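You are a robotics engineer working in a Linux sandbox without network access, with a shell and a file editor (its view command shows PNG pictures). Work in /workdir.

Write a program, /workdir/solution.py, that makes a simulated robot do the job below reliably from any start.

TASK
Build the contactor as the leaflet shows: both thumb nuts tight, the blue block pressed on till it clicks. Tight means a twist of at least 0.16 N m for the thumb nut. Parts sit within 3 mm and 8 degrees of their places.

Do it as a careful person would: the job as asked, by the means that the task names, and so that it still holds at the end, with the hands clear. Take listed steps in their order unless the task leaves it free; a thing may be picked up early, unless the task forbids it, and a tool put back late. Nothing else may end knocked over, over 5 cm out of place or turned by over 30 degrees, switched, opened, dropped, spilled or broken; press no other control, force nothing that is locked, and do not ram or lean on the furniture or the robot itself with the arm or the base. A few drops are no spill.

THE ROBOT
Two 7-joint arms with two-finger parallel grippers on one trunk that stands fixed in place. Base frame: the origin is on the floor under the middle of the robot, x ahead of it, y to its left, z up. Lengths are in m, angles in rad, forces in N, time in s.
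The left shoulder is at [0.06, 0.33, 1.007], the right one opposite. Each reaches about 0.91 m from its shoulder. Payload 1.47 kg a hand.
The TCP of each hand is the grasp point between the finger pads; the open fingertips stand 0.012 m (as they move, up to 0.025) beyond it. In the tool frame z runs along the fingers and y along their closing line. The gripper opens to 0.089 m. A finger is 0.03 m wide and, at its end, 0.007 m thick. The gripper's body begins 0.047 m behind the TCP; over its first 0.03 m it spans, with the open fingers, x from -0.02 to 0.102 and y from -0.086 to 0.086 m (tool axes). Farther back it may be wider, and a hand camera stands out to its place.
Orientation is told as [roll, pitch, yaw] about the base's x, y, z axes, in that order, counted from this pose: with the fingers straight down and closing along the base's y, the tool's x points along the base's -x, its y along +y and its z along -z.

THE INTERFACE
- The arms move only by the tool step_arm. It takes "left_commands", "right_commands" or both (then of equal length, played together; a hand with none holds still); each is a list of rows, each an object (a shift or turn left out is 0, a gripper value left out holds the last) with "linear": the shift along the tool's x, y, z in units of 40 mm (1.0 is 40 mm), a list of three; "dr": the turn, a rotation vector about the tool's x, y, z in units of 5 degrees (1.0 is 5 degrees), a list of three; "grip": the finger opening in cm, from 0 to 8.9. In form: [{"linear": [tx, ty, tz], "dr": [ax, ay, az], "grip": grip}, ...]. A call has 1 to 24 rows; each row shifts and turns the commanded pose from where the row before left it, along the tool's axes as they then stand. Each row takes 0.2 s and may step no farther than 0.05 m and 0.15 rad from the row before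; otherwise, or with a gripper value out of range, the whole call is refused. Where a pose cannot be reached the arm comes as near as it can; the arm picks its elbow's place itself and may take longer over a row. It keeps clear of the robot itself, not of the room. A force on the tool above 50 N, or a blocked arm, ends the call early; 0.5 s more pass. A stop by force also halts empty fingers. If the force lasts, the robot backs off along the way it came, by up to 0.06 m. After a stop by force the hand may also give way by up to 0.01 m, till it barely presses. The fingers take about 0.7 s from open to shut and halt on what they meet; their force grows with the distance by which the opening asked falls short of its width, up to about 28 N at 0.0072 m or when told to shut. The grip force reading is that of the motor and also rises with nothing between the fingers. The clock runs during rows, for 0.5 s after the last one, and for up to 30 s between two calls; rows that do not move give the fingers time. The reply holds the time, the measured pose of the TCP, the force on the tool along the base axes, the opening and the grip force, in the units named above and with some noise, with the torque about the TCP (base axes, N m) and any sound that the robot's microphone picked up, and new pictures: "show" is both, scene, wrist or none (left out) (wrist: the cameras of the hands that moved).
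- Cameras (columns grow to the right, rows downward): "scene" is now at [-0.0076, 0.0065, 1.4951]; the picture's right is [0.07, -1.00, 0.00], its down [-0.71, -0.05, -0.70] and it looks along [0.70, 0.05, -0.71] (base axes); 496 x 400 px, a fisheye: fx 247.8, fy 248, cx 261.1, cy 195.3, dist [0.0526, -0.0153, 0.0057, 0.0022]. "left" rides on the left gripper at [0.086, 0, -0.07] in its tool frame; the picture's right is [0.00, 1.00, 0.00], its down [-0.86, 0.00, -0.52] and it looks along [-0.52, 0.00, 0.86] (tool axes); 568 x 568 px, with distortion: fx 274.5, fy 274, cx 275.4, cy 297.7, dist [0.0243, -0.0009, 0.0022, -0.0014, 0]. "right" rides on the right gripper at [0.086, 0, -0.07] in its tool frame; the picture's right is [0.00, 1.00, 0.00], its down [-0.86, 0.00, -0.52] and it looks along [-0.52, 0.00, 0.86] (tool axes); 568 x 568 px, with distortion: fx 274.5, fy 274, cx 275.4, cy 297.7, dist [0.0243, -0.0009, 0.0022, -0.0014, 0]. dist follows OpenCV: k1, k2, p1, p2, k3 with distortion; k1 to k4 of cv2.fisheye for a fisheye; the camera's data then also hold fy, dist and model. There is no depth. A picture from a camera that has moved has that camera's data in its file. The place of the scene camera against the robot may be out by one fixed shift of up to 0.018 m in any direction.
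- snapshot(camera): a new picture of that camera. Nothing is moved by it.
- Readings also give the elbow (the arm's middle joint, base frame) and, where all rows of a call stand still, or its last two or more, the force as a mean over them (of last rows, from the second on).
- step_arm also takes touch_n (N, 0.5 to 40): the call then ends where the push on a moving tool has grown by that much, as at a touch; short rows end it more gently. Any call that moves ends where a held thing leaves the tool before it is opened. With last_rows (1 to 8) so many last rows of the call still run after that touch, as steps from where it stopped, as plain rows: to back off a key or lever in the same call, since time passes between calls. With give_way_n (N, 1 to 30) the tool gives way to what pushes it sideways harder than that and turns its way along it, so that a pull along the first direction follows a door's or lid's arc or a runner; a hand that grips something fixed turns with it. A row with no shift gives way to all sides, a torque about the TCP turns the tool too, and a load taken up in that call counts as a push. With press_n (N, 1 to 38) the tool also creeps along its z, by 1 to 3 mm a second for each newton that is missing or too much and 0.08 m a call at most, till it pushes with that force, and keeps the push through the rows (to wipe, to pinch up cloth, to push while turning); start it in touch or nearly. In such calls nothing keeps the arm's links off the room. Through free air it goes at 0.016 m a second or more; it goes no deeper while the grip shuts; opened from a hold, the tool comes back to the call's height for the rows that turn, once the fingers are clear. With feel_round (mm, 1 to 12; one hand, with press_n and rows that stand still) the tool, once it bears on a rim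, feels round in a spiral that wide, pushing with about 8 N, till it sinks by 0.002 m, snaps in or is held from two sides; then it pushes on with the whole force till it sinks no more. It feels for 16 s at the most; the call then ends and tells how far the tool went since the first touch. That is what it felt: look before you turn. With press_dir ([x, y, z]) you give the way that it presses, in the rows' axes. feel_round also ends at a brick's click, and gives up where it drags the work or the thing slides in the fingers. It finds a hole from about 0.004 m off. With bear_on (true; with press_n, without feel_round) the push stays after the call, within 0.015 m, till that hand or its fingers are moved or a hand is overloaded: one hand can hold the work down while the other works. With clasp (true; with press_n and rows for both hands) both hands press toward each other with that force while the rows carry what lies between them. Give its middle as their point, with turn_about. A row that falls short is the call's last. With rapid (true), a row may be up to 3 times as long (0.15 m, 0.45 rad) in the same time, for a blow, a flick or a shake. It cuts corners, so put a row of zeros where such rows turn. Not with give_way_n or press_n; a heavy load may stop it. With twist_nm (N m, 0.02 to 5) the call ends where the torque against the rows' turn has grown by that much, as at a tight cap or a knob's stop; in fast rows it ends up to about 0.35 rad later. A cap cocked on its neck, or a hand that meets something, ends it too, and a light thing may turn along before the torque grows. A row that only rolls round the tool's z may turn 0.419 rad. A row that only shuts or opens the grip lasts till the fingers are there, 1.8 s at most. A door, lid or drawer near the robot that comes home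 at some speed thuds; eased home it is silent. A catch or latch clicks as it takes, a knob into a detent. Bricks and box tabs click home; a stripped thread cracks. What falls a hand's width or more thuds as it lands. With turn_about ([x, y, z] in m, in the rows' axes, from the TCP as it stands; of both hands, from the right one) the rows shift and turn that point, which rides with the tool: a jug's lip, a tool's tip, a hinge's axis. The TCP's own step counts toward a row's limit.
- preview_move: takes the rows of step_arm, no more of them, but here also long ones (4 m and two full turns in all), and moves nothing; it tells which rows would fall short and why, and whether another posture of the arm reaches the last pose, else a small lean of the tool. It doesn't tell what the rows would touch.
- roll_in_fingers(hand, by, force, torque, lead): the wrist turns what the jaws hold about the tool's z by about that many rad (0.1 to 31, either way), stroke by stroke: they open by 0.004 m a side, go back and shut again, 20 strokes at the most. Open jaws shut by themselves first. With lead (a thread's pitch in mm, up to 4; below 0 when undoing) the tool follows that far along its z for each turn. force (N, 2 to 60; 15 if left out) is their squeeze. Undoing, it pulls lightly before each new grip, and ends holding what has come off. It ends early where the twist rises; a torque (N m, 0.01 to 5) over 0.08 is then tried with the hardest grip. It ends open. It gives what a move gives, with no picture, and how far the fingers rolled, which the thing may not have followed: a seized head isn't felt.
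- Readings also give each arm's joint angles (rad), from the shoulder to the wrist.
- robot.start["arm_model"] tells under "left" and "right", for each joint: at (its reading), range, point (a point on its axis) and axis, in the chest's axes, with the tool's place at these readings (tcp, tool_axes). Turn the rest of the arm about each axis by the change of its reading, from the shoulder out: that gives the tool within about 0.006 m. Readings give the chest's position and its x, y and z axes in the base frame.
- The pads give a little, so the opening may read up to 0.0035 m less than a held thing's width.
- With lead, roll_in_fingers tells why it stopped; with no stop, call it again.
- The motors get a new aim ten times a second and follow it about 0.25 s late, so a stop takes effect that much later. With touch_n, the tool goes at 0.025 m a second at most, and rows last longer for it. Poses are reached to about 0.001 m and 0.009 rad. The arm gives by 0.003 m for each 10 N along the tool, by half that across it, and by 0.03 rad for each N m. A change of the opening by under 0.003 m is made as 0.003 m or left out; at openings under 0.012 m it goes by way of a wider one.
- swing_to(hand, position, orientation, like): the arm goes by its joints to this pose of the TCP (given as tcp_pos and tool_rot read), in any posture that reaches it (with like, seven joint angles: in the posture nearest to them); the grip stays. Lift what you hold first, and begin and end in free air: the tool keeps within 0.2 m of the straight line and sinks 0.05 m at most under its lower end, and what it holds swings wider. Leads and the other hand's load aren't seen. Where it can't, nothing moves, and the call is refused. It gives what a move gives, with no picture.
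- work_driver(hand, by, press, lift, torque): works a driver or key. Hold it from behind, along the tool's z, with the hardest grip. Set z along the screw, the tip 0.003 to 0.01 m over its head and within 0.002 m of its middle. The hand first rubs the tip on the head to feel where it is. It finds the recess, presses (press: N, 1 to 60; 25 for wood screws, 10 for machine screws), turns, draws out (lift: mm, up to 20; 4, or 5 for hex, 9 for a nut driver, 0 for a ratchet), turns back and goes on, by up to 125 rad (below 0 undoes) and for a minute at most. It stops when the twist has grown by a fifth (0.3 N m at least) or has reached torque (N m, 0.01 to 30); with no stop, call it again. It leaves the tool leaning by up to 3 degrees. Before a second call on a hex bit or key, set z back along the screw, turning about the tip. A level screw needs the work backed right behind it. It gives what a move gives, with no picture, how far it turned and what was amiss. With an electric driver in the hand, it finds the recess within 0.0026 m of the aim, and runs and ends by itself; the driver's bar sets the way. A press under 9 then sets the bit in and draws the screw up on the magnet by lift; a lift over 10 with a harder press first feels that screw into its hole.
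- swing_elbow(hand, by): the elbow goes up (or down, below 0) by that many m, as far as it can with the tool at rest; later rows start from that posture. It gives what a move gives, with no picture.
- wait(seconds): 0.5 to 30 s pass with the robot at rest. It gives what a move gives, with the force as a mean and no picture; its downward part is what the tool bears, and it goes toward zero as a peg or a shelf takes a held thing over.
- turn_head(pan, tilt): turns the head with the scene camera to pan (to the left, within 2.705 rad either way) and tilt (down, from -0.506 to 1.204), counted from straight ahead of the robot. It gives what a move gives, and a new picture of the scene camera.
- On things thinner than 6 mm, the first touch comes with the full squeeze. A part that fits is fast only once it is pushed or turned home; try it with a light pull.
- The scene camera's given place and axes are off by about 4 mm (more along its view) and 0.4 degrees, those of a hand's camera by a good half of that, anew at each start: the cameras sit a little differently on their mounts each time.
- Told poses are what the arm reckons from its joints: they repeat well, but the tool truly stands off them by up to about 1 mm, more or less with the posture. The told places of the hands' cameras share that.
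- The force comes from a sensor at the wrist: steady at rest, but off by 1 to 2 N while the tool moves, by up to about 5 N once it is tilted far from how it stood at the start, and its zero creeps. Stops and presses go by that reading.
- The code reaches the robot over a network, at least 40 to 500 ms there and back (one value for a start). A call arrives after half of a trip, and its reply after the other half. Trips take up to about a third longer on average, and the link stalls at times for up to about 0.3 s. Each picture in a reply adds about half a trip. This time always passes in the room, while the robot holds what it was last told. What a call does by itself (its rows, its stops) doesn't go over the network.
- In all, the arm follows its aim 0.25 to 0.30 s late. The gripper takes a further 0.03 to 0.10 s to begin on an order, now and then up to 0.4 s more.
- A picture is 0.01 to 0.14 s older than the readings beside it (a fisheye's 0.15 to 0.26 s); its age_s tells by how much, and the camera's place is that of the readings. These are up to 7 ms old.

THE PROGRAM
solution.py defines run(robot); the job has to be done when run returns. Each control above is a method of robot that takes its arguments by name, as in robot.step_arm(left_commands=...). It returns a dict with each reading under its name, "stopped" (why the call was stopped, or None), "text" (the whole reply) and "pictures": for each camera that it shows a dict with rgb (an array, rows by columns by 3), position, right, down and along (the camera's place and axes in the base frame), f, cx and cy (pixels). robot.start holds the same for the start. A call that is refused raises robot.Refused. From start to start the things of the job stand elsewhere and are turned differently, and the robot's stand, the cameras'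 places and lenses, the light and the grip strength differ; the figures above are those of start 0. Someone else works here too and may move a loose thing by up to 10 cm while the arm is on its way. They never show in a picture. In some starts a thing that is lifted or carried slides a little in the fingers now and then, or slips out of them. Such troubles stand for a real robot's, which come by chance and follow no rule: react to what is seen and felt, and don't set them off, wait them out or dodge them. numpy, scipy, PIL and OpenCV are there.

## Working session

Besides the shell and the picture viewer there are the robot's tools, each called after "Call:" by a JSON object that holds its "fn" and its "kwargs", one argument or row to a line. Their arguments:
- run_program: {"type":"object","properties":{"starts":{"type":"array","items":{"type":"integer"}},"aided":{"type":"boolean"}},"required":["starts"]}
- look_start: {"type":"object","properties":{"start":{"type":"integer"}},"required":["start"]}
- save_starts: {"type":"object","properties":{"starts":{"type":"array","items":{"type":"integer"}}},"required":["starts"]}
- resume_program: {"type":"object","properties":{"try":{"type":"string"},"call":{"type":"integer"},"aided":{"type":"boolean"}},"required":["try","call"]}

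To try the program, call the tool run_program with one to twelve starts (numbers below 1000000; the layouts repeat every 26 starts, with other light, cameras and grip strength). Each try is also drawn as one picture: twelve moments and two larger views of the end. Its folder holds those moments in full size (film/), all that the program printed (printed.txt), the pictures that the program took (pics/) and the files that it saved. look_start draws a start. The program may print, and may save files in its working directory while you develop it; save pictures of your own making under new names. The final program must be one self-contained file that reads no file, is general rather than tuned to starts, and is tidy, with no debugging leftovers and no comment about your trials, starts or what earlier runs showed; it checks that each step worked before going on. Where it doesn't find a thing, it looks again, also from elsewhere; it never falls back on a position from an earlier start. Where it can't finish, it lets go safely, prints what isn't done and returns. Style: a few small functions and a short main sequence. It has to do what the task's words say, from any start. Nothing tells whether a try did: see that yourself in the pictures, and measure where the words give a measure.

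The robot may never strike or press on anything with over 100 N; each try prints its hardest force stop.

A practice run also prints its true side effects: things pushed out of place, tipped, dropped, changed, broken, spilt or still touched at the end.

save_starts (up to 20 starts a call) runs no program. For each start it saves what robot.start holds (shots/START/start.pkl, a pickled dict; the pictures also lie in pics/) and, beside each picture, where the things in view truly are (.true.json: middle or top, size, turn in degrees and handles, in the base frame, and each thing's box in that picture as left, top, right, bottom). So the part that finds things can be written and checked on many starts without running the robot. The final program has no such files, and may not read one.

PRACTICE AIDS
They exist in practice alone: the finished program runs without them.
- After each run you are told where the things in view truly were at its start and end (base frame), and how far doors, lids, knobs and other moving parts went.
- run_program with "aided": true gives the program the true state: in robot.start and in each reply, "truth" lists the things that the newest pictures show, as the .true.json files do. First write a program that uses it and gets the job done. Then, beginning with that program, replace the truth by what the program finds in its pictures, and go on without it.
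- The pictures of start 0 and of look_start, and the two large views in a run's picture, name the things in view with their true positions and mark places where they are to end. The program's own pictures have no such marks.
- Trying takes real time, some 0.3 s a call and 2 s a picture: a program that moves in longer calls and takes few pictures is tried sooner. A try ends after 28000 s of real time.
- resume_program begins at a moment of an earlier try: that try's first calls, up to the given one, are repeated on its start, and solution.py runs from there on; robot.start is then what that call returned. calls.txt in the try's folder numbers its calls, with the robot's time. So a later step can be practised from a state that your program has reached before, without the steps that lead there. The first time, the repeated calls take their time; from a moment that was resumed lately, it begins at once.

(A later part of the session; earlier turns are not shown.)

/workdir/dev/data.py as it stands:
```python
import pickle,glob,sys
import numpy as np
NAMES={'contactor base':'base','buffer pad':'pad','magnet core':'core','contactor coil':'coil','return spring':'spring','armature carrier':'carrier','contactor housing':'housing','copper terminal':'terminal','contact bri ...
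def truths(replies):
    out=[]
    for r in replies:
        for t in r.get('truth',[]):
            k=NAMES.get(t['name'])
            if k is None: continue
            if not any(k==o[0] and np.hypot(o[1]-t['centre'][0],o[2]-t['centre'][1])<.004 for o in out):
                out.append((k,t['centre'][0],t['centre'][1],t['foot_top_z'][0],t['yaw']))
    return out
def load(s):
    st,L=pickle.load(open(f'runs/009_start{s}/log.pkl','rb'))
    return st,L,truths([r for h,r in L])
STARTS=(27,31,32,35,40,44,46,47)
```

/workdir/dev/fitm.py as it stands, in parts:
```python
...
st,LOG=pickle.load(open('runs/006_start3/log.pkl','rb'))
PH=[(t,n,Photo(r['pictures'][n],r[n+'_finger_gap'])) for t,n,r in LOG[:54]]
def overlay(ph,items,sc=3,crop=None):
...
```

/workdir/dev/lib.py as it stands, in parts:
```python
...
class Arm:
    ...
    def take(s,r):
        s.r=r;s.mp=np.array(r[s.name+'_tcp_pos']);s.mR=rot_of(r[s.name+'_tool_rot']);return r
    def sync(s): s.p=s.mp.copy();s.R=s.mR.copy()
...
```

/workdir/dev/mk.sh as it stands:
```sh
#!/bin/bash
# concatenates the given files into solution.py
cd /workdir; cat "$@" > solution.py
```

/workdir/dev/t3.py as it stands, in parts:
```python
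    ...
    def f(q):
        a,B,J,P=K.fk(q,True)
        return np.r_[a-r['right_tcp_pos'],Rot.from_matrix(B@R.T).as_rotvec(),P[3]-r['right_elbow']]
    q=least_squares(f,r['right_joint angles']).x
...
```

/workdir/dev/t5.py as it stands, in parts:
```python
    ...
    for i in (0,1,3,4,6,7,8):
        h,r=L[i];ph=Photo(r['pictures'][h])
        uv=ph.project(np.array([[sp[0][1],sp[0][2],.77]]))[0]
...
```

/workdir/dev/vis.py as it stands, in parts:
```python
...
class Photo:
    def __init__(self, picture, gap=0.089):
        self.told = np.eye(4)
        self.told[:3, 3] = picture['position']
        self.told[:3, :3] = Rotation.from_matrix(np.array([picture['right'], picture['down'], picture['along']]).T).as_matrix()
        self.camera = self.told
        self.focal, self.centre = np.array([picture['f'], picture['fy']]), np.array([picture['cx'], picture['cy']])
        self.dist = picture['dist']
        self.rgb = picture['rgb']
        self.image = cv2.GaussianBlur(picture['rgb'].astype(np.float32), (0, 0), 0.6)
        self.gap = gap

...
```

View /workdir/pics/a.png

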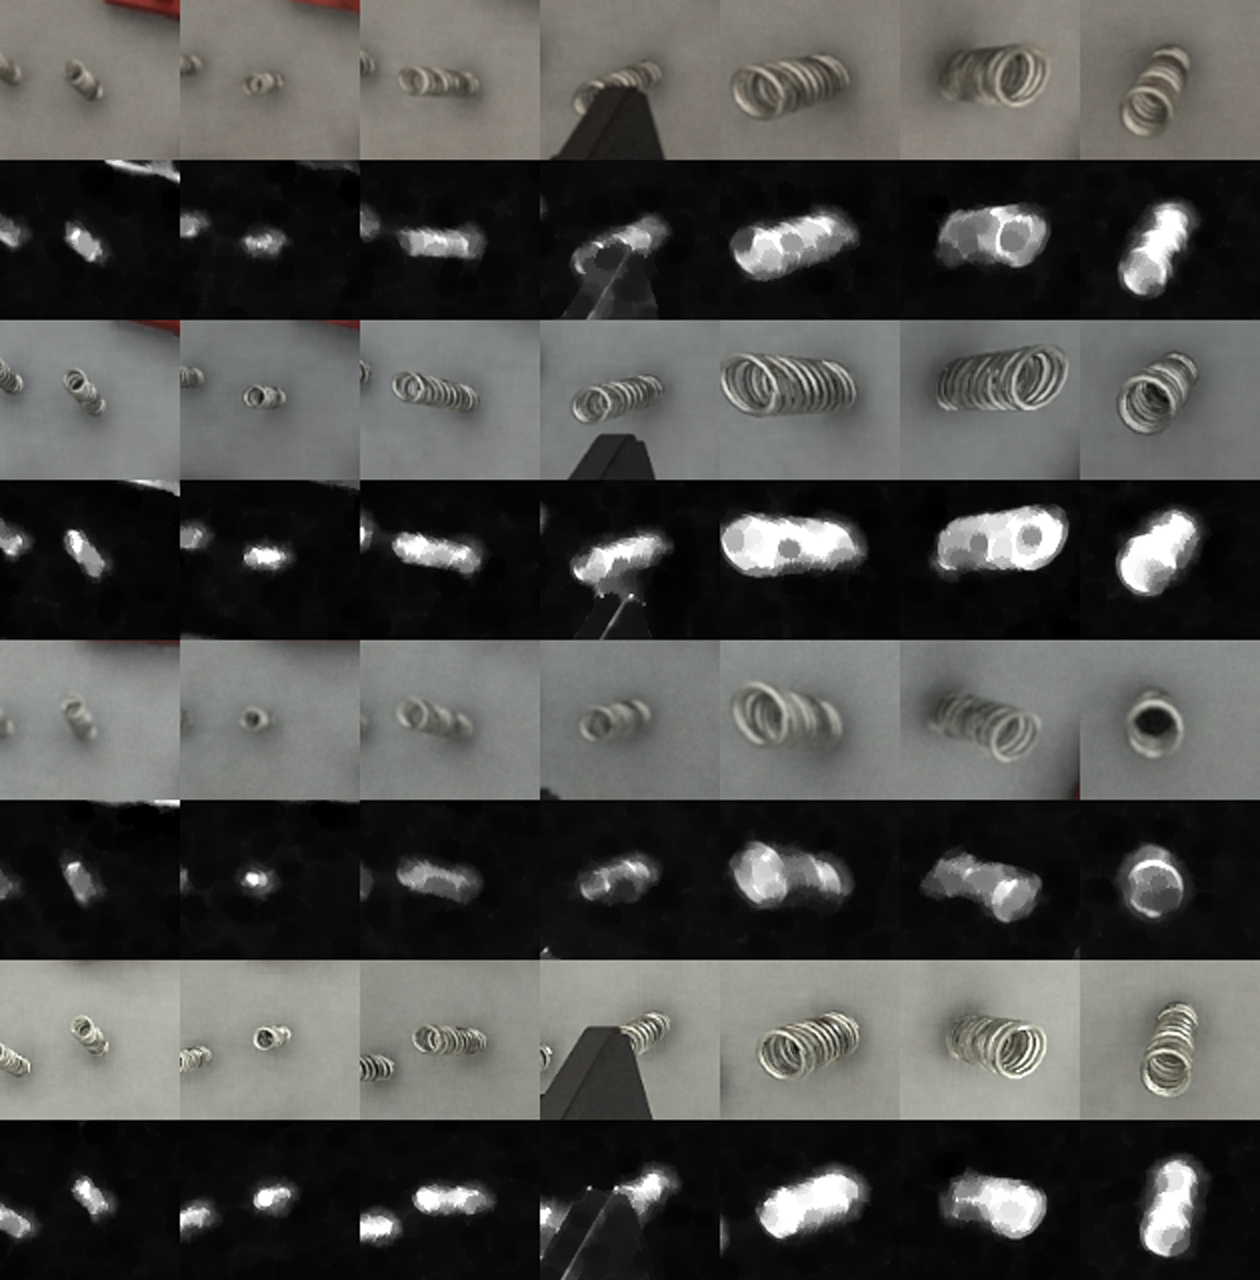

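```bash
mkdir -p /workdir/src && cd /workdir
cat > src/a_head.py <<'E'
"""Builds the contactor: every part is found and checked by fitting its model to the hand cameras' pictures."""
import functools
import itertools

import cv2
import numpy as np
from numpy.linalg import inv, norm
from scipy.ndimage import map_coordinates
from scipy.spatial.transform import Rotation

MM = 0.001
SIDES = (-1, 1)
BENCH, MAT = 0.74, 0.748


class Trouble(Exception):
    """A step that did not work."""


# ---------------------------------------------------------------- poses (4 x 4, angles in degrees)

def nudge(twist):
    T = np.eye(4)
    T[:3, 3], T[:3, :3] = twist[:3], Rotation.from_rotvec(twist[3:]).as_matrix()
    return T


def twist_of(T):
    return np.r_[T[:3, 3], Rotation.from_matrix(T[:3, :3]).as_rotvec()]


def pose(x=0.0, y=0.0, z=0.0, yaw=0.0, pitch=0.0, roll=0.0):
    return nudge([x, y, z, *Rotation.from_euler('xyz', [roll, pitch, yaw], degrees=True).as_rotvec()])


def apply(T, points):
    return points @ T[:3, :3].T + T[:3, 3]


def yaw_of(T):
    return np.degrees(np.arctan2(T[1, 0], T[0, 0]))


def wrap(angle, period=360):
    return (angle + period / 2) % period - period / 2


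def turned_in_place(T, twist):
    """T shifted along, and turned in its own place about, the base frame's axes."""
    origin = pose(*T[:3, 3])
    return origin @ nudge(twist) @ inv(origin) @ T


E
cat > src/b_shapes.py <<'E'
# ---------------------------------------------------------------- models (sizes in mm)

def box(length, width, z0, z1, x=0, y=0):
    return x, y, length / 2, width / 2, z0, z1, 0


def rod(diameter, z0, z1, x=0, y=0):
    return x, y, diameter / 2, diameter / 2, z0, z1, 1


def outline(x, y, a, b, z0, z1, is_rod):
    """Rows of (point, tangent, offset to a rod's flank, is a mark) along the edges of one piece."""
    def spaced(length):
        n = max(1, int(length / (0.8 * MM + length / 40)))
        return (np.arange(n)[:, None] + 0.5) / n

    def line(p, q, flank=0.0):
        d = np.subtract(q, p)
        s = spaced(norm(d))
        return np.c_[p + s * d, np.tile([*d / norm(d), flank, z0 == z1], (len(s), 1))]

    def ring(z):
        w = 2 * np.pi * spaced(2 * np.pi * a)
        c, s, zero = np.cos(w), np.sin(w), 0 * w
        return np.c_[x + a * c, y + a * s, z + zero, -s, c, zero, zero, zero + (z0 == z1)]

    corners = [(x - a, y - b), (x + a, y - b), (x + a, y + b), (x - a, y + b)]
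    rows = []
    for z in sorted({z0, z1}):
        rows += [ring(z)] if is_rod else [line((*corners[i - 1], z), (*corners[i], z)) for i in range(4)]
    if z1 > z0:
        uprights = [((x, y), a), ((x, y), -a)] if is_rod else [(c, 0) for c in corners]
        rows += [line((*c, z0), (*c, z1), flank) for c, flank in uprights]
    return np.vstack(rows)


class Shape:
    """A body of upright boxes and rods. A piece of no height is a mark (a hole, a stripe) on a face."""

    def __init__(self, *pieces):
        pieces = np.array(pieces, float) * ([MM] * 6 + [1])
        self.solids = pieces[pieces[:, 5] > pieces[:, 4]]
        self.hulls = [outline(*piece)[:, :3] for piece in self.solids]
        self.low, self.high = np.vstack(self.hulls).min(0), np.vstack(self.hulls).max(0)
        rows = np.vstack([outline(*piece) for piece in pieces])
        a = np.where(abs(rows[:, 5:6]) > 0.5, [1.0, 0, 0], [0, 0, 1.0])
        b = np.cross(rows[:, 3:6], a)
        quarters = sum(self.holds(rows[:, :3] + 0.1 * MM * (i * a + j * b)) * 1 for i in SIDES for j in SIDES)
        rows = rows[(quarters % 2 == 1) | rows[:, 6:].any(1)]
        self.points, self.tangents, self.flanks = rows[:, :3], rows[:, 3:6], rows[:, 6]

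    def holds(self, points, grow=0.0):
        x, y, a, b, z0, z1, is_rod = self.solids.T
        u, v, z = (points[:, :1] - x) / (a + grow), (points[:, 1:2] - y) / (b + grow), points[:, 2:]
        across = np.where(is_rod, np.hypot(u, v), np.maximum(abs(u), abs(v)))
        return ((across < 1) & (z > z0 - grow) & (z < z1 + grow)).any(1)

    def hides(self, eye, points, grow):
        x, y, a, b, z0, z1, is_rod = self.solids.T
        d = points - eye + 1e-12
        low = (np.c_[x - a, y - b, z0] - grow - eye) / d[:, None]
        high = (np.c_[x + a, y + b, z1] + grow - eye) / d[:, None]
        near, far = np.minimum(low, high).max(2), np.maximum(low, high).min(2)
        dx, dy, flat = x - eye[0], y - eye[1], (d[:, :2] ** 2).sum(1)[:, None]
        middle = (d[:, :1] * dx + d[:, 1:2] * dy) / flat
        half = np.sqrt(np.maximum(middle ** 2 - (dx ** 2 + dy ** 2 - (a + grow) ** 2) / flat, 0))
        near = np.where(is_rod, np.maximum(near, middle - half), near)
        far = np.where(is_rod, np.minimum(far, middle + half), far)
        return (np.maximum(near, 0) < np.minimum(far, 1)).any(1)

    def edge_points(self, eye):
        aside = np.cross(self.points - eye, [0, 0, 1])
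        return self.points + aside * (self.flanks / (norm(aside, axis=1) + 1e-12))[:, None]


STUD, POLES, PEG = 62, (-34, 0, 34), 18.5
SHAPES = {
    'base': Shape(box(174.8, 65.5, 0, 6),
                  *[box(2.7, 24.8, 6, 22, s * 36) for s in SIDES],
                  *[box(22.65, 2.7, 6, 22, s * 23.33, t * 11.05) for s in SIDES for t in SIDES],
                  *[rod(13.6, 6, 7.5, s * STUD) for s in SIDES], *[rod(5.8, 7.5, 127, s * STUD) for s in SIDES]),
    'pad': Shape(box(67, 17.8, 0, 7)),
    'core': Shape(box(68, 17.9, 0, 10.2), box(16, 17.9, 10.2, 35.8),
                  *[box(8, 17.9, 10.2, 35.8, s * 30) for s in SIDES],
                  *[box(2.1, 17.9, 35.8, 35.8, s * 30) for s in SIDES]),
    'coil': Shape(box(49.2, 46.2, 0, 2.3), box(49.2, 46.2, 21.5, 23.8), box(17.1, 19.1, 23.8, 23.8)),
    'spring': Shape(rod(13, 0, 44)),
    'carrier': Shape(box(140.8, 17.8, 4.3, 13.8), box(68, 16, 0, 4.3),
                     *[box(10, 10, 13.8, 38.6, x) for x in POLES], *[box(5, 5, 38.6, 51, x) for x in POLES],
                     *[rod(7.2, 13.8, 13.8, s * STUD) for s in SIDES]),
    'housing': Shape(box(150.2, 58.2, 0, 72), *[box(11.7, 11.7, 72, 72, x) for x in POLES],
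                     *[box(5.1, 6.1, 72, 79, x, s * PEG) for x in POLES for s in SIDES],
                     *[box(7.3, 7.3, 72, 72, s * STUD) for s in SIDES]),
    'terminal': Shape(box(14, 18, 0, 10, 0, -2.5), box(14, 17.5, 0, 2.5, 0, 15.25), box(5.7, 6.7, 10, 10),
                      rod(6.6, 11, 11, 0, -7.5), rod(5.8, 2.5, 2.5, 0, 17)),
    'bridge': Shape(box(14.1, 32, 0, 9), box(5.7, 5.7, 9, 9)),
    'cover': Shape(box(149.7, 57.9, 4.5, 36), box(20, 26, 36, 41.8), *[box(7.4, 7.4, 36, 36, s * STUD) for s in SIDES]),
    'nut': Shape(rod(22.8, 0, 14), rod(6.3, 14, 14)),
    'block': Shape(box(43.8, 45.8, 0, 23.4), box(43.8, 19.4, 23.4, 30.7), box(8.2, 8.2, 32.6, 32.6),
                   *[rod(6.8, 25, 25, s * 11, t * 16.5) for s in SIDES for t in SIDES]),
}
# Ranges of log(red / green), of log(green / blue) and of log brightness against the bench top.
COLOURS = {
    'base': ((-0.15, 0.15), (-0.12, 0.12), (-9, 0.1)),
    'pad': ((0.6, 9), (-0.2, 0.25), (-9, 9)),
    'core': ((-0.12, 0.5), (-0.12, 0.4), (-9, 0.33)),
    'coil': ((-0.05, 0.4), (0.045, 9), (-0.3, 9)),
    'spring': ((-0.3, 0.1), (-0.08, 0.15), (-9, 9)),
    'carrier': ((0.45, 9), (-0.2, 0.25), (-9, 9)),
    'housing': ((-0.05, 0.25), (0.07, 0.4), (-9, 9)),
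    'terminal': ((0.3, 9), (0.22, 9), (-9, 9)),
    'bridge': ((0, 0.35), (0.4, 9), (-9, 9)),
    'cover': ((-0.15, 0.15), (-0.12, 0.12), (-9, 0.1)),
    'nut': ((-0.1, 0.1), (-0.05, 0.2), (0.7, 9)),
    'block': ((-9, -0.1), (-9, -0.22), (-9, 9)),
}
SYMMETRY = dict.fromkeys(SHAPES, 180) | {'terminal': 360, 'spring': 1, 'nut': 1}


class Part:
    def __init__(self, kind, place):
        self.kind, self.shape, self.pose = kind, SHAPES[kind], place

    @property
    def middle(self):
        return apply(self.pose, (self.shape.low + self.shape.high) / 2)


def fingertip(gap):
    """How far the fingertips stand beyond the TCP at this opening."""
    return np.sqrt(0.055 ** 2 - (gap / 2 - 0.009) ** 2) - 0.030


@functools.lru_cache(None)
def gripper(gap_mm):
    tip, y = fingertip(gap_mm * MM) / MM, gap_mm / 2
    return Shape(box(46, 172, -150, -47),
                 *[box(32, 7, tip - 40, tip + 0.5, 0, s * (y + 3.5)) for s in SIDES],
                 *[box(22, 12, tip - 46, tip - 10, 0, s * (y + 9)) for s in SIDES],
                 *[box(30, 38, tip - 70, tip - 34, 0, s * (y + 21)) for s in SIDES])


E
cat > src/c_vision.py <<'E'
# ---------------------------------------------------------------- seeing

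def tool_pose(reply, side):
    turn = Rotation.from_euler('xyz', reply[side + '_tool_rot']).as_rotvec()
    return nudge([*reply[side + '_tcp_pos'], *turn]) @ pose(pitch=180)


class Photo:
    """A hand camera's picture. `mount` corrects the camera's told place."""

    def __init__(self, reply, side, mount):
        picture = reply['pictures'][side]
        axes = Rotation.from_matrix(np.array([picture['right'], picture['down'], picture['along']]).T)
        self.camera = nudge([*picture['position'], *axes.as_rotvec()]) @ mount
        self.focal, self.centre = np.array([picture['f'], picture['fy']]), np.array([picture['cx'], picture['cy']])
        self.dist = np.array(picture['dist'], float)
        self.image = cv2.GaussianBlur(np.asarray(picture['rgb'], np.float32), (0, 0), 0.6)
        self.hand = gripper(round(reply[side + '_finger_gap'] / MM)), tool_pose(reply, side)

    def project(self, points):
        k1, k2, p1, p2, k3 = self.dist
        q = apply(inv(self.camera), points)
        x, y = np.moveaxis(q[..., :2] / np.maximum(q[..., 2:], MM), -1, 0)
        r = np.minimum(x * x + y * y, 4)
        k = 1 + r * (k1 + r * (k2 + r * k3)) + 2 * (p1 * y + p2 * x).clip(-0.1, 0.1)
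        return np.stack([x * k + p2 * r, y * k + p1 * r], -1) * self.focal + self.centre

    def hit(self, pixel, height):
        """Where the ray through a pixel meets that height."""
        flat = cv2.undistortPoints(((pixel - self.centre) / self.focal).reshape(-1, 1, 2), np.eye(3), self.dist)[:, 0]
        rays, eye = np.c_[flat, np.ones(len(flat))] @ self.camera[:3, :3].T, self.camera[:3, 3]
        return (eye + rays * (height - eye[2]) / rays[:, 2:]).reshape(*np.shape(pixel)[:-1], 3)

    def silhouette(self, shape, place):
        mask = np.zeros(self.image.shape[:2], np.uint8)
        for hull in shape.hulls:
            corners = np.int32(self.project(apply(place, hull)) * 8)
            cv2.fillConvexPoly(mask, cv2.convexHull(corners), 1, shift=3)
        return mask

    @functools.cached_property
    def texture(self):
        """Bright where the picture is finely striped, as the turns of a spring are."""
        grey, disc = np.log(self.image.mean(2) + 8), cv2.getStructuringElement(cv2.MORPH_ELLIPSE, (9, 9))
        busy = cv2.morphologyEx(grey, cv2.MORPH_CLOSE, disc) - cv2.morphologyEx(grey, cv2.MORPH_OPEN, disc)
        return cv2.GaussianBlur(cv2.morphologyEx(busy, cv2.MORPH_CLOSE, disc).clip(0.05, 0.22), (0, 0), 1)[..., None] * 1000

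    @functools.cached_property
    def tones(self):
        """The three measures of COLOURS. The white gripper body at the picture's foot gives the colour cast."""
        logs = np.log(self.image + 8)
        logs -= np.median(logs[-20:-6, 200:360], axis=(0, 1))
        red, yellow, bright = logs[..., 0] - logs[..., 1], logs[..., 1] - logs[..., 2], logs.max(2)
        bench = (red < -0.25) & (abs(yellow) < 0.15)
        return red, yellow, bright - np.median(bright[bench] if bench.any() else bright)


def visible_edges(photo, part, others):
    """The part's edge points that this picture can show apart: base frame, pixels and normals."""
    eye, shape = photo.camera[:3, 3], part.shape
    local = shape.edge_points(apply(inv(part.pose), eye))
    points = apply(part.pose, local)
    pixels = photo.project(points)
    along = photo.project(apply(part.pose, local + MM * shape.tangents)) - pixels
    normals = along[:, ::-1] * [1, -1] / (norm(along, axis=1, keepdims=True) + 1e-9)
    i = np.flatnonzero(((pixels > 6) & (pixels < len(photo.image) - 7)).all(1) & (norm(along, axis=1) > 0.25))
    i = i[~shape.hides(apply(inv(part.pose), eye), local[i], -0.1 * MM)]
    for body, place in [photo.hand] + [(other.shape, other.pose) for other in others if other is not part]:
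        i = i[~body.hides(apply(inv(place), eye), apply(inv(place), points[i]), 0.5 * MM)]
    apart = pixels[i][None] - pixels[i][:, None]
    across = abs((apart * normals[i][:, None]).sum(2))
    parallel = abs(normals[i] @ normals[i].T) > 0.985
    i = i[~(parallel & (norm(apart, axis=2) < 6) & (across > 0.6) & (across < 2.8)).any(1)]
    return points[i], pixels[i], normals[i]


def edge_offsets(image, pixels, normals, reach):
    """How far along each normal the picture's nearest strong edge lies, and how strong it is."""
    s = np.arange(-reach - 1, reach + 1.01, 0.5)
    beside = np.array([-1.0, 0, 1])[:, None] * (normals[:, ::-1] * [-1, 1])[:, None, None]
    grid = np.moveaxis(pixels[:, None, None] + s[:, None, None] * normals[:, None, None] + beside, -1, 0)[::-1]
    profile = np.stack([map_coordinates(layer, grid, order=1, mode='nearest').mean(2) for layer in np.moveaxis(image, 2, 0)], -1)
    slope = norm(profile[:, 2:] - profile[:, :-2], axis=2)
    before, here, after, s = slope[:, :-2], slope[:, 1:-1], slope[:, 2:], s[2:-2]
    score = np.where((here >= before) & (here > after), here * np.exp(-(s / reach) ** 2), 0)
    k = np.arange(len(pixels)), score.argmax(1)
    offset = s[k[1]] + 0.25 * (after[k] - before[k]) / np.maximum(2 * here[k] - before[k] - after[k], 1e-6)
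    return np.where(score[k] > 0, offset, 0), np.where(score[k] > 0, here[k], 0)


def match_edges(photo, part, others, reach):
    points, pixels, normals = visible_edges(photo, part, others)
    image = photo.texture if part.kind == 'spring' else photo.image
    return (points, pixels, normals, *edge_offsets(image, pixels, normals, reach))


def support(photos, part, others=()):
    """The share of the part's edges that the pictures show where its pose puts them."""
    matches = [match_edges(photo, part, others, 2.5)[3:] for photo in photos]
    found = np.concatenate([(abs(offset) < 1.2) & (strength > 5) for offset, strength in matches])
    return found.sum() / max(len(found), 15)


def doubt(across, up, lean, yaw):
    """How far a pose may be out, from mm and degrees."""
    return np.r_[across * MM, across * MM, up * MM, np.radians([lean, lean, yaw])] + 1e-7


def fit(photos, parts, spread, others=(), reaches=(6, 4, 3, 2, 2), mount_spread=doubt(0, 0, 0, 0)):
    """Moves the parts, and the camera on its mount, till their edges meet the pictures'. Returns the camera's move."""
    stiffness = np.r_[np.tile(spread, len(parts)), mount_spread] ** -2.0
    moved, mount = np.zeros(len(stiffness)), np.eye(4)
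    probes = [nudge(twist) for twist in np.eye(6) * 1e-6]
    for reach in reaches:
        A, b = np.diag(stiffness), -stiffness * moved
        for photo, (k, part) in itertools.product(photos, enumerate(parts)):
            points, pixels, normals, offset, strength = match_edges(photo, part, others, reach)
            weight = (np.minimum(strength / 15, 1) * np.maximum(1 - (offset / reach / 0.8) ** 2, 0)) ** 2
            origin = pose(*part.pose[:3, 3])
            moves = [origin @ p @ inv(origin) for p in probes] + [photo.camera @ inv(photo.camera @ p) for p in probes]
            J = ((photo.project(np.array([apply(m, points) for m in moves])) - pixels) * normals).sum(2) * 1e6
            columns = np.r_[6 * k:6 * k + 6, -6:0]
            A[np.ix_(columns, columns)] += J * weight @ J.T
            b[columns] += J @ (weight * offset)
        step = np.linalg.solve(A, b)
        moved += step
        mount = mount @ nudge(step[-6:])
        for k, part in enumerate(parts):
            part.pose = turned_in_place(part.pose, step[6 * k:6 * k + 6])
        for photo in photos:
            photo.camera = photo.camera @ nudge(step[-6:])
    return mount


def colour_mask(photo, kind):
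    mask = np.all([(low < tone) & (tone < high) for tone, (low, high) in zip(photo.tones, COLOURS[kind])], axis=0)
    if kind == 'spring':
        mask &= photo.texture[..., 0] > 110
    return cv2.morphologyEx(np.uint8(mask), cv2.MORPH_CLOSE, np.ones((3, 3)))


def laid(kind, turn, photo, pixel):
    """The part lying on the mat, turned so, with its middle at that pixel."""
    part = Part(kind, turn)
    rise = part.middle[2] - min(apply(turn, part.shape.points)[:, 2].min(), 0)
    part.pose = pose(*photo.hit(pixel, MAT + rise) - part.middle) @ turn
    return part


def guesses(photo, kind, mask, pixel, reach):
    """The few poses near a pixel at which the part's silhouette covers the mask best."""
    scored = []
    for yaw in range(0, SYMMETRY[kind], 10):
        part = laid(kind, pose(yaw=yaw), photo, pixel)
        shadow = np.pad(photo.silhouette(part.shape, part.pose), 4)
        x, y, w, h = cv2.boundingRect(shadow)
        if w and h:
            area = np.pad(mask, reach + 4)[y - 4:y + h + 4 + 2 * reach, x - 4:x + w + 4 + 2 * reach]
            match = cv2.matchTemplate(area, shadow[y - 4:y + h + 4, x - 4:x + w + 4], cv2.TM_CCOEFF_NORMED)
            _, score, _, corner = cv2.minMaxLoc(match)
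            scored.append((score, laid(kind, pose(yaw=yaw), photo, pixel + corner - reach)))
    return [part for score, part in sorted(scored, key=lambda s: -s[0])[:4] if score > 0.45]


def likeness(photo, part, mask, others):
    """Edges in place, times the right colour inside the silhouette and not around it."""
    shadow = photo.silhouette(part.shape, part.pose)
    around = cv2.dilate(shadow, np.ones((13, 13))) > cv2.dilate(shadow, np.ones((5, 5)))
    colour = mask[shadow > 0].sum() / (shadow.sum() + 1) - 0.5 * mask[around].sum() / (around.sum() + 1)
    return support([photo], part, others) * colour


def spot(photo, kind, known):
    """Parts of this kind in a picture from above, the likeliest first, leaving out what is known."""
    taken = photo.silhouette(*photo.hand)
    for other in known:
        taken |= photo.silhouette(other.shape, other.pose)
    mask = colour_mask(photo, kind) & ~cv2.dilate(taken, np.ones((7, 7)))
    _, _, stats, centres = cv2.connectedComponentsWithStats(cv2.morphologyEx(mask, cv2.MORPH_OPEN, np.ones((4, 4))))
    found = []
    for (_, _, w, h, area), pixel in zip(stats[1:], centres[1:]):
        sample = laid(kind, pose(), photo, pixel)
        x, y, _ = sample.middle
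        if not (0.48 < x < 1 and abs(y) < 0.62 and area > 0.25 * photo.silhouette(sample.shape, sample.pose).sum()):
            continue
        scored = []
        for part in guesses(photo, kind, mask, pixel, min(max(w, h) // 2, 40)):
            fit([photo], [part], doubt(5, 0, 0, 10), known)
            scored.append((likeness(photo, part, mask, known), part))
        found += sorted(scored, key=lambda s: -s[0])[:1]
    return sorted(found, key=lambda s: -s[0])


E
cat > dev/t7.py <<'E'
import sys,time;sys.path.insert(0,'dev')
for f in 'a_head b_shapes c_vision'.split(): exec(compile(open(f'src/{f}.py').read(),f,'exec'))
from data import *
for s in STARTS:
    st,L,TR=load(s);t0=time.time()
    for i,kinds in ((1,'housing carrier coil pad core spring'),(2,'base'),(10,'cover block bridge terminal nut')):
        h,r=L[i];ph=Photo(r,h,np.eye(4));known=[];out=[]
        for k in kinds.split():
            res=[]
            for sc,p in spot(ph,k,known):
                c=p.middle;T=[t for t in TR if t[0]==k]
                d=[np.hypot(t[1]-c[0],t[2]-c[1])*1000 for t in T]
                if T and min(d)<12:
                    t=T[np.argmin(d)];e=wrap(yaw_of(p.pose)-t[4],SYMMETRY[k]);res.append(f'{sc:.2f}'+(f'(!{min(d):.0f},{e:.0f})' if min(d)>6 or abs(e)>3 else ''))
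                else: res.append(f'X{sc:.2f}')
                if sc>.35: known.append(p)
            out.append(k+' '+','.join(res))
        print(s,' | '.join(out))
    print(round(time.time()-t0,1))
E
python3 dev/t7.py
```

```text
27 housing 0.85 | carrier 0.86,X0.08 | coil X0.08 | pad 0.81 | core X0.19,X0.17,X0.09 | spring 0.69,0.44,X0.36,X0.31,X0.24,X0.23,X0.22
27 base 0.68,X0.12,X0.11
27 cover X0.79,X0.17,X0.08 | block X0.78 | bridge 0.89,0.87,X0.84 | terminal 0.75,0.75,0.72,0.70,0.68,0.65 | nut X0.55,X0.51
7.0
31 housing 0.84 | carrier 0.76,X0.08 | coil 0.91 | pad 0.83 | core X0.47,0.24(!12,-6),X0.21,X0.20,X0.14,X0.09 | spring 0.82,0.57,X0.29,X0.24,X0.24,X0.24,X0.21,X0.17,X0.11
31 base 0.76,X0.11
31 cover X0.80,X0.34,X0.14 | block X0.80 | bridge 0.93,0.84,0.83 | terminal 0.83,0.81,0.80(!6,-0),0.78,0.72,0.71 | nut 
7.7
32 housing 0.75 | carrier 0.77,X0.07 | coil 0.30,X0.23 | pad 0.86 | core X0.25,X0.25,X0.21,X0.19,X0.12 | spring 0.80,0.74,X0.39,X0.38,X0.31,X0.25,X0.11
32 base 0.54,X0.09,X0.08
32 cover X0.41,X0.34,X0.09 | block X0.80 | bridge 0.88,0.86,0.85 | terminal 0.78,0.75,0.75,0.74,0.73,0.71 | nut 
8.7
35 housing 0.88 | carrier 0.44(!3,5),X0.08 | coil 0.70 | pad 0.81 | core 0.38(!10,-12),X0.24,X0.24,X0.23,X0.23,X0.22,X0.15,X0.12 | spring 0.60,0.49,X0.25,X0.16,X0.09
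35 base 0.54,X0.12,X0.11
35 cover X0.76,X0.38,X0.11 | block X0.73 | bridge 0.84,0.82,0.80 | terminal 0.78,0.78,0.76,0.75,0.74,0.73 | nut 
9.1
40 housing 0.77(!6,0) | carrier 0.68(!6,0),X0.06 | coil 0.77 | pad 0.78 | core X0.31,X0.23,X0.22,X0.19,X0.12,X0.10 | spring 0.39(!10,-0),0.37,X0.35,X0.34,X0.32,X0.26,X0.21,X0.19,X0.15
40 base 0.69(!8,0),X0.11
40 cover 0.74,X0.34,X0.06 | block X0.78 | bridge 0.85,0.82,0.79 | terminal 0.75,0.73,0.71,0.71,0.70 | nut 
6.9
44 housing 0.91,X0.15 | carrier 0.45(!2,6),X0.08 | coil X0.18 | pad 0.84 | core X0.46,X0.31,X0.25,X0.22,X0.17,X0.14 | spring 0.68,0.57,X0.30,X0.29,X0.27,X0.20,X0.19,X0.17
44 base 0.47(!4,-3),X0.09
44 cover X0.80,X0.25,X0.09 | block X0.74 | bridge 0.94,0.88,0.87 | terminal 0.78,0.76,0.76,0.74,0.73,0.69 | nut X0.46
8.3
46 housing 0.82 | carrier 0.72,X0.09 | coil 0.83 | pad 0.81 | core X0.29,X0.24,X0.22,X0.19,X0.18,X0.13,X0.10,X0.05 | spring 0.63,0.58,X0.35,X0.33,X0.29,X0.24,X0.23,X0.12
46 base 0.67,X0.11,X0.11
46 cover X0.74,X0.23,X0.12,X0.10 | block X0.77 | bridge 0.86,0.86,0.85 | terminal 0.82,0.76,0.76,0.75,0.72,0.63 | nut 
8.9
47 housing 0.86 | carrier 0.76,X0.10 | coil 0.80 | pad 0.80 | core 0.28(!12,-3),X0.20,X0.16,X0.13,X0.11 | spring 0.57,0.42,X0.38,X0.30,X0.24,X0.23,X0.22,X0.20
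47 base 0.55,X0.08
47 cover X0.72,X0.31,X0.08 | block X0.72 | bridge X0.82,0.82,0.82 | terminal 0.73,0.70,0.68,0.68,0.66,0.61 | nut 
7.6
```

```bash
cd /workdir && cat >> dev/data.py <<'E'
LEFT=[('pad',.584,.196),('core',.659,.196),('coil',.599,.326),('spring',.684,.301),('spring',.684,.351),('carrier',.744,.231),('housing',.829,.292)]
RIGHT=[('terminal',x,y) for y in(-.16,-.21,-.26) for x in(.574,.658)]+[('bridge',.73,y) for y in(-.16,-.21,-.26)]+[('cover',.825,-.27),('block',.735,-.35),('nut',.645,-.32),('nut',.645,-.38)]
def complete(TR):
    out=[t for t in TR if t[0]=='base'][:1]
    for lay,first,dy in((LEFT,[t for t in TR if t[0]=='pad'][0],90),(RIGHT,max([t for t in TR if t[0]=='terminal' and t[4]>0],key=lambda t:t[2]),-90)):
        a=np.radians(first[4]+dy)
        for k,x,y in lay:
            u,v=x-lay[0][1],y-lay[0][2]
            out.append((k,first[1]+u*np.cos(a)-v*np.sin(a),first[2]+u*np.sin(a)+v*np.cos(a),.748,np.degrees(a)+(90 if x==.574 else -90)))
    return out
_load=load
def load(s):
    st,L,TR=_load(s);return st,L,complete(TR)
E
cat > dev/t8.py <<'E'
import sys,time;sys.path.insert(0,'dev')
for f in 'a_head b_shapes c_vision'.split(): exec(compile(open(f'src/{f}.py').read(),f,'exec'))
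from data import *
rows=[[] for _ in range(9)]
for s in STARTS:
    st,L,TR=load(s)
    for j,(i,k) in enumerate(((0,'core'),(1,'core'),(9,'nut'))):
        h,r=L[i];ph=Photo(r,h,np.eye(4));t=[t for t in TR if t[0]==k][0]
        c=tuple(map(float,ph.project(np.array(t[1:4])+[0,0,.015]).round()+.5))
        g=lambda a:cv2.cvtColor(np.uint8(np.clip(a,0,255)),cv2.COLOR_GRAY2BGR)
        for n,im in enumerate((np.uint8(ph.image[...,::-1]),cv2.applyColorMap(g(ph.tones[2]*200+50),cv2.COLORMAP_JET),g(ph.texture[...,0]))):
            rows[3*j+n].append(cv2.getRectSubPix(im.copy(),(84,60),c))
cv2.imwrite('pics/a.png',cv2.resize(np.vstack([np.hstack(r) for r in rows]),None,fx=2,fy=2,interpolation=cv2.INTER_CUBIC))
E
python3 dev/t8.py
```

```text
(no output)
```

View /workdir/pics/a.png

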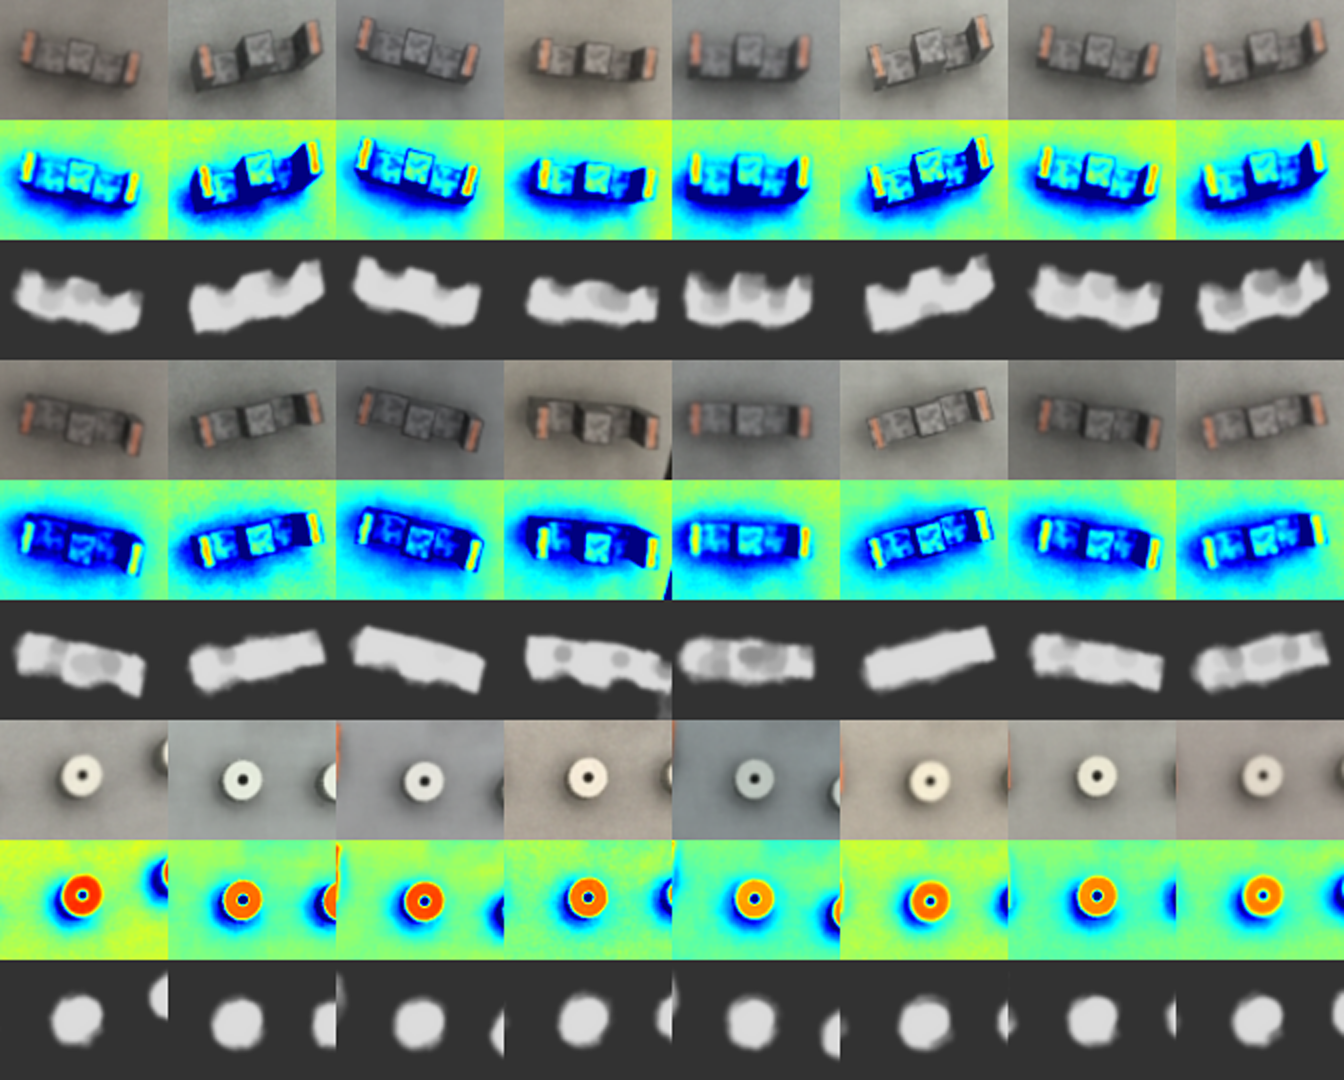

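```bash
cd /workdir && python3 - <<'E'
import re
s=open('src/b_shapes.py').read()
a=s.index('# Ranges of log');b=s.index('SYMMETRY')
s=s[:a]+'''# The ranges of Photo.tones by which each part is first picked out.
DARK = dict(red=(-0.15, 0.15), yellow=(-0.12, 0.12), bright=(-9, 0.0))
COLOURS = {
    'base': DARK,
    'pad': dict(red=(0.6, 9), yellow=(-0.2, 0.25)),
    'core': dict(red=(-0.15, 0.5), yellow=(-0.12, 0.4), busy=(110, 999)),
    'coil': dict(red=(-0.05, 0.4), yellow=(0.045, 9)),
    'spring': dict(red=(-0.3, 0.1), yellow=(-0.08, 0.15), bright=(-0.5, 9), busy=(110, 999)),
    'carrier': dict(red=(0.45, 9), yellow=(-0.2, 0.25)),
    'housing': dict(red=(-0.05, 0.25), yellow=(0.07, 0.4)),
    'terminal': dict(red=(0.3, 9), yellow=(0.22, 9)),
    'bridge': dict(red=(0, 0.35), yellow=(0.4, 9)),
    'cover': DARK,
    'nut': dict(red=(-0.1, 0.1), yellow=(-0.05, 0.2), bright=(0.5, 9), busy=(110, 999)),
    'block': dict(red=(-9, -0.1), yellow=(-9, -0.22)),
}
'''+s[b:]
open('src/b_shapes.py','w').write(s)
s=open('src/c_vision.py').read()
s=s.replace('''        """The three measures of COLOURS. The white gripper body at the picture's foot gives the colour cast."""''','''        """Log colour ratios against the white gripper body at the picture's foot, log brightness against the bench."""''')
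s=s.replace('''        return red, yellow, bright - np.median(bright[bench] if bench.any() else bright)''','''        bright -= np.median(bright[bench] if bench.any() else bright)
        return dict(red=red, yellow=yellow, bright=bright, busy=self.texture[..., 0])''')
a=s.index('    mask = np.all([(low');b=s.index('    return cv2.morphologyEx(np.uint8(mask)')
s=s[:a]+'''    mask = np.all([(low < photo.tones[k]) & (photo.tones[k] < high) for k, (low, high) in COLOURS[kind].items()], axis=0)
'''+s[b:]
s=s.replace("range(0, SYMMETRY[kind], 10)","range(0, SYMMETRY[kind], 5)")
s=s.replace("- 0.5 * mask[around]","- mask[around]")
open('src/c_vision.py','w').write(s)
E
sed -i "s/((1,'housing carrier coil pad core spring'),(2,'base'),(10,'cover block bridge terminal nut'))/((0,'housing carrier coil pad core spring'),(1,'housing carrier coil pad core spring'),(2,'base'),(9,'cover block bridge terminal nut'))/; s/else: res.append(f'X{sc:.2f}')/elif sc>.2: res.append(f'X{sc:.2f}')/" dev/t7.py; python3 dev/t7.py
```

```text
27 housing 0.82 | carrier 0.83 | coil 0.93 | pad 0.81 | core 0.78 | spring 0.69,0.63,X0.22,X0.22
27 housing 0.85 | carrier 0.86 | coil  | pad 0.81 | core 0.74 | spring 0.69,0.44,X0.25
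27 base 0.69
27 cover 0.41,X0.21 | block 0.75 | bridge 0.86,0.85,0.79 | terminal 0.76,0.75,0.75,0.75,0.73,0.71 | nut 0.72,0.62
7.4
31 housing 0.41(!7,-1) | carrier 0.83 | coil 0.93 | pad 0.83 | core 0.86 | spring 0.73,0.65
31 housing 0.84 | carrier 0.76 | coil 0.92 | pad 0.83 | core 0.81,X0.23 | spring 0.75,0.57,X0.21
31 base 0.76
31 cover 0.66,X0.30 | block 0.78 | bridge 0.89,0.89,0.79 | terminal 0.85,0.82,0.81,0.80,0.76,0.75 | nut 0.75,0.68
8.0
32 housing 0.34(!6,1) | carrier 0.84 | coil 0.90 | pad 0.86 | core 0.88,X0.30 | spring 0.77,0.71,X0.20
32 housing 0.75 | carrier 0.77 | coil 0.31 | pad 0.86 | core 0.74 | spring 0.80,0.74
32 base 0.79
32 cover 0.67,X0.35 | block 0.75 | bridge 0.86,0.84,0.79 | terminal 0.79,0.78,0.76,0.76,0.75,0.75 | nut 0.71,0.67
11.8
35 housing 0.87 | carrier 0.83 | coil 0.92 | pad 0.81 | core 0.82 | spring 0.65,X0.32,0.26
35 housing 0.88 | carrier 0.81 | coil 0.63 | pad 0.81 | core 0.80 | spring 0.53,0.49,X0.20
35 base 0.55(!6,0)
35 cover 0.67,X0.22 | block 0.76 | bridge 0.83,0.82(!1,4),0.81 | terminal 0.78,0.78,0.77,0.77,0.77,0.77 | nut 0.73,0.65
10.4
40 housing  | carrier 0.83(!7,0) | coil 0.86(!6,0) | pad 0.80(!6,1) | core 0.74(!6,0),X0.25 | spring 0.58(!8,-0),0.56
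40 housing 0.77 | carrier 0.68(!7,0) | coil 0.79 | pad 0.78 | core 0.71(!7,1) | spring 0.39(!11,-0),0.37
40 base 0.69(!8,0)
40 cover 0.60,X0.26 | block 0.76 | bridge 0.82,0.78,0.73 | terminal 0.76,0.75,0.75,0.74,0.73,0.69 | nut 0.71,0.67
10.9
44 housing 0.46(!7,0) | carrier 0.87 | coil  | pad 0.85 | core 0.92,X0.25 | spring 0.75,0.71,X0.25
44 housing 0.88 | carrier 0.80 | coil  | pad 0.84 | core 0.77 | spring 0.68,0.57
44 base 0.73
44 cover 0.70,X0.30 | block 0.69 | bridge 0.85,0.81,0.78 | terminal 0.80,0.78,0.78,0.72,0.71,0.70 | nut 0.72,0.65
10.9
46 housing 0.34(!8,-6) | carrier 0.83 | coil 0.94 | pad 0.81 | core 0.84,X0.31 | spring 0.63,0.62,X0.21,X0.21
46 housing 0.82 | carrier 0.72 | coil 0.85 | pad 0.81 | core 0.82,X0.23 | spring 0.63,0.58,X0.26
46 base 0.68
46 cover 0.63 | block 0.78 | bridge 0.87,0.82,0.78 | terminal 0.82,0.80,0.79,0.79,0.78,0.68 | nut 0.75,0.70
9.7
47 housing 0.55 | carrier 0.83 | coil 0.63 | pad 0.82 | core 0.82 | spring 0.54,0.52,X0.27
47 housing 0.86 | carrier 0.76 | coil 0.67 | pad 0.81 | core 0.67 | spring 0.57,0.42,X0.27
47 base 0.57(!3,3)
47 cover 0.62,X0.21 | block 0.70 | bridge 0.80,0.76,0.76 | terminal 0.71,0.70,0.70,0.68,0.67,0.67 | nut 0.70,0.34(!9,0)
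10.4
```

```bash
cd /workdir && python3 - <<'E'
s=open('src/c_vision.py').read()
a=s.index('        """Log colour ratios');b=s.index('        bench = (red')
s=s[:a]+'''        """Log colour ratios against the picture's greys, log brightness against the bench, and the texture."""
        logs = np.log(self.image + 8)
        red, yellow, bright = logs[..., 0] - logs[..., 1], logs[..., 1] - logs[..., 2], logs.max(2)
        grey = (abs(red) < 0.16) & (abs(yellow) < 0.16) & (abs(self.image.max(2) - 160) < 90)
        if grey.any():
            red, yellow = red - np.median(red[grey]), yellow - np.median(yellow[grey])
'''+s[b:]
s=s.replace("logs[..., 1] - logs[..., 2], logs.max(2)","logs[..., 1] - logs[..., 2], logs[..., 1]")
open('src/c_vision.py','w').write(s)
E
cat > dev/t9.py <<'E'
import sys,time;sys.path.insert(0,'dev')
for f in 'a_head b_shapes c_vision'.split(): exec(compile(open(f'src/{f}.py').read(),f,'exec'))
from data import *
np.set_printoptions(precision=2,suppress=True,linewidth=170)
COUNT=dict(spring=2,nut=2,terminal=6,bridge=3)
for s in STARTS:
    st,L,TR=load(s)
    for o,kinds in ((0,'housing carrier coil pad core spring'),(9,'cover block bridge terminal nut')):
        t0=time.time()
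        PH=[Photo(r,h,np.eye(4)) for h,r in L[o:o+9]];known=[];worst=1
        for k in kinds.split():
            c=sorted([x for ph in PH[:2] for x in spot(ph,k,known)],key=lambda x:-x[0]);n=0
            for sc,p in c:
                if n<COUNT.get(k,1) and all(norm(p.middle-q.middle)>.015 for q in known): known.append(p);n+=1;worst=min(worst,sc)
        t1=time.time()
        use=[PH[i] for i in(0,1,6,5,7)];parts=[p for p in known if p.kind!='spring']
        m=fit(use,parts,doubt(5,.3,0,5),known,(14,10,7,5,3,2,2),doubt(3,3,.4,.4))
        for i in(2,3,4,8): PH[i].camera=PH[i].camera@m
        err=[]
        for p in parts:
            t=min([t for t in TR if t[0]==p.kind],key=lambda t:np.hypot(t[1]-p.middle[0],t[2]-p.middle[1]));err.append(np.r_[p.middle[:2],p.pose[2,3]]-t[1:4])
        dev=[]
        for i in(4,5,6,7,8):
            d=[]
            for p in parts:
                q=Part(p.kind,p.pose);oth=[x for x in known if x is not p]
                if len(visible_edges(PH[i],q,oth)[0])>60: fit([PH[i]],[q],doubt(3,0,0,3),oth);d.append((q.pose-p.pose)[:2,3])
            dev.append(np.median(d,0)*1000)
        print(s,len(known),round(worst,2),twist_of(m)*1000,'sup',round(min(support(use,p,known) for p in parts),2),'err',np.mean(err,0)*1000,'dev',np.round(np.ravel(dev),1),round(t1-t0),round(time.time()-t1))
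E
python3 dev/t9.py
```

```text
27 7 0.63 [ 0.64 -1.15  0.83  1.49  2.07  2.12] sup 0.83 err [0.16 0.22 0.1 ] dev [-0.1 -0.2 -0.2 -0.3 -0.1  0.1  0.1 -0.2 -0.1 -0.2] 5 4
27 13 0.65 [-0.15 -0.6   1.21 -4.05  1.09 -0.44] sup 0.91 err [1.02 0.57 0.19] dev [-0.4  0.3  0.   0.  -0.  -0.  -0.   0.  -0.3  0.3] 4 5
31 7 0.65 [-1.75 -1.25  0.73 -0.61  2.19  4.69] sup 0.86 err [ 0.23 -0.12  0.36] dev [-0.1 -0.1 -0.1 -0.   0.   0.1  0.1 -0.3  0.1 -0.5] 7 4
31 13 0.68 [ 0.9  -1.39 -0.96 -6.04  6.69 -0.2 ] sup 0.71 err [-0.24  1.31  0.1 ] dev [-0.4  0.3  0.1 -1.4  0.  -0.  -2.4  0.  -0.2 -0. ] 5 5
32 7 0.74 [0.78 2.13 4.18 0.28 0.6  4.28] sup 0.88 err [ 0.08 -0.44  0.41] dev [-0.2 -0.6  0.1  0.  -0.   0.   0.1 -0.1 -0.2 -0.3] 6 4
32 13 0.67 [-0.51 -0.55  0.78  0.74 -3.48 -0.46] sup 0.89 err [-0.22 -2.13  0.2 ] dev [-0.1 -0.  -0.  -0.1 -0.   0.1  0.  -0.1 -0.2 -0.1] 5 4
35 7 0.53 [-0.28 -0.92 -2.07  1.94 -3.04  0.71] sup 0.85 err [-0.01 -0.53  0.19] dev [ 0.5 -0.9 -0.1  0.   0.1  0.4  0.1 -0.5  0.1 -0.7] 6 5
35 13 0.65 [ 0.22 -1.78 -1.38 -4.81 -2.48 -0.88] sup 0.88 err [ 0.75 -0.12  0.11] dev [ 0.4 -0.2 -0.1  0.1  0.2 -0.1 -0.2 -0.1 -0.1 -0.3] 6 5
40 7 0.56 [ 3.68 -1.18 -2.12 -0.46  1.62 -3.91] sup 0.29 err [ 0.58  2.46 -0.03] dev [-0.3 -1.1  0.1 -0.6 -0.1 -0.1  0.1 -0.4  0.1 -1.1] 7 4
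40 13 0.63 [ 0.58 -1.   -2.78 -2.78  0.78 -1.3 ] sup 0.89 err [ 0.76 -1.08  0.2 ] dev [ 0.   0.1 -0.   0.   0.  -0.  -0.1 -0.  -0.2  0.3] 5 5
44 7 0.71 [-0.35 -1.96 -1.05 -8.62 -1.94 -0.53] sup 0.84 err [ 0.14 -1.02  0.42] dev [ 0.2 -0.2  0.   0.  -0.  -0.1 -0.1 -0.   0.  -0.2] 7 5
44 13 0.36 [-2.5  -0.7  -0.84 -1.56 -1.65 -4.51] sup 0.41 err [-0.42 -1.71  0.27] dev [-0.2 -0.1 -0.1  0.   0.   0.  -0.1 -0.1 -0.3  0.1] 4 4
46 7 0.62 [-1.9   1.36  1.49  0.08 -0.46 -3.57] sup 0.82 err [-1.11 -0.03  0.15] dev [-0.2 -0.1 -0.1 -0.1 -0.1  0.1  0.1 -0.2 -0.2 -0.1] 5 3
46 13 0.67 [-2.29 -3.17  1.17 -6.99 -1.93 -9.19] sup 0.86 err [1.14 1.35 0.35] dev [ 0.3  0.2  0.   0.2  0.  -0.1 -0.1  0.  -0.7  0.1] 4 4
47 7 0.54 [ 0.52 -0.34  2.42  0.25 -1.54 -1.6 ] sup 0.85 err [0.37 0.35 0.17] dev [-0.1 -0.3  0.  -0.  -0.1 -0.  -0.  -0.1 -0.  -0.3] 4 3
47 13 0.6 [-1.9   2.59 -0.18  3.86  1.12 -5.23] sup 0.88 err [ 1.15 -0.74  0.1 ] dev [-0.4  0.2 -0.2 -0.1 -0.   0.   0.  -0.1 -0.4  0.5] 4 3
```

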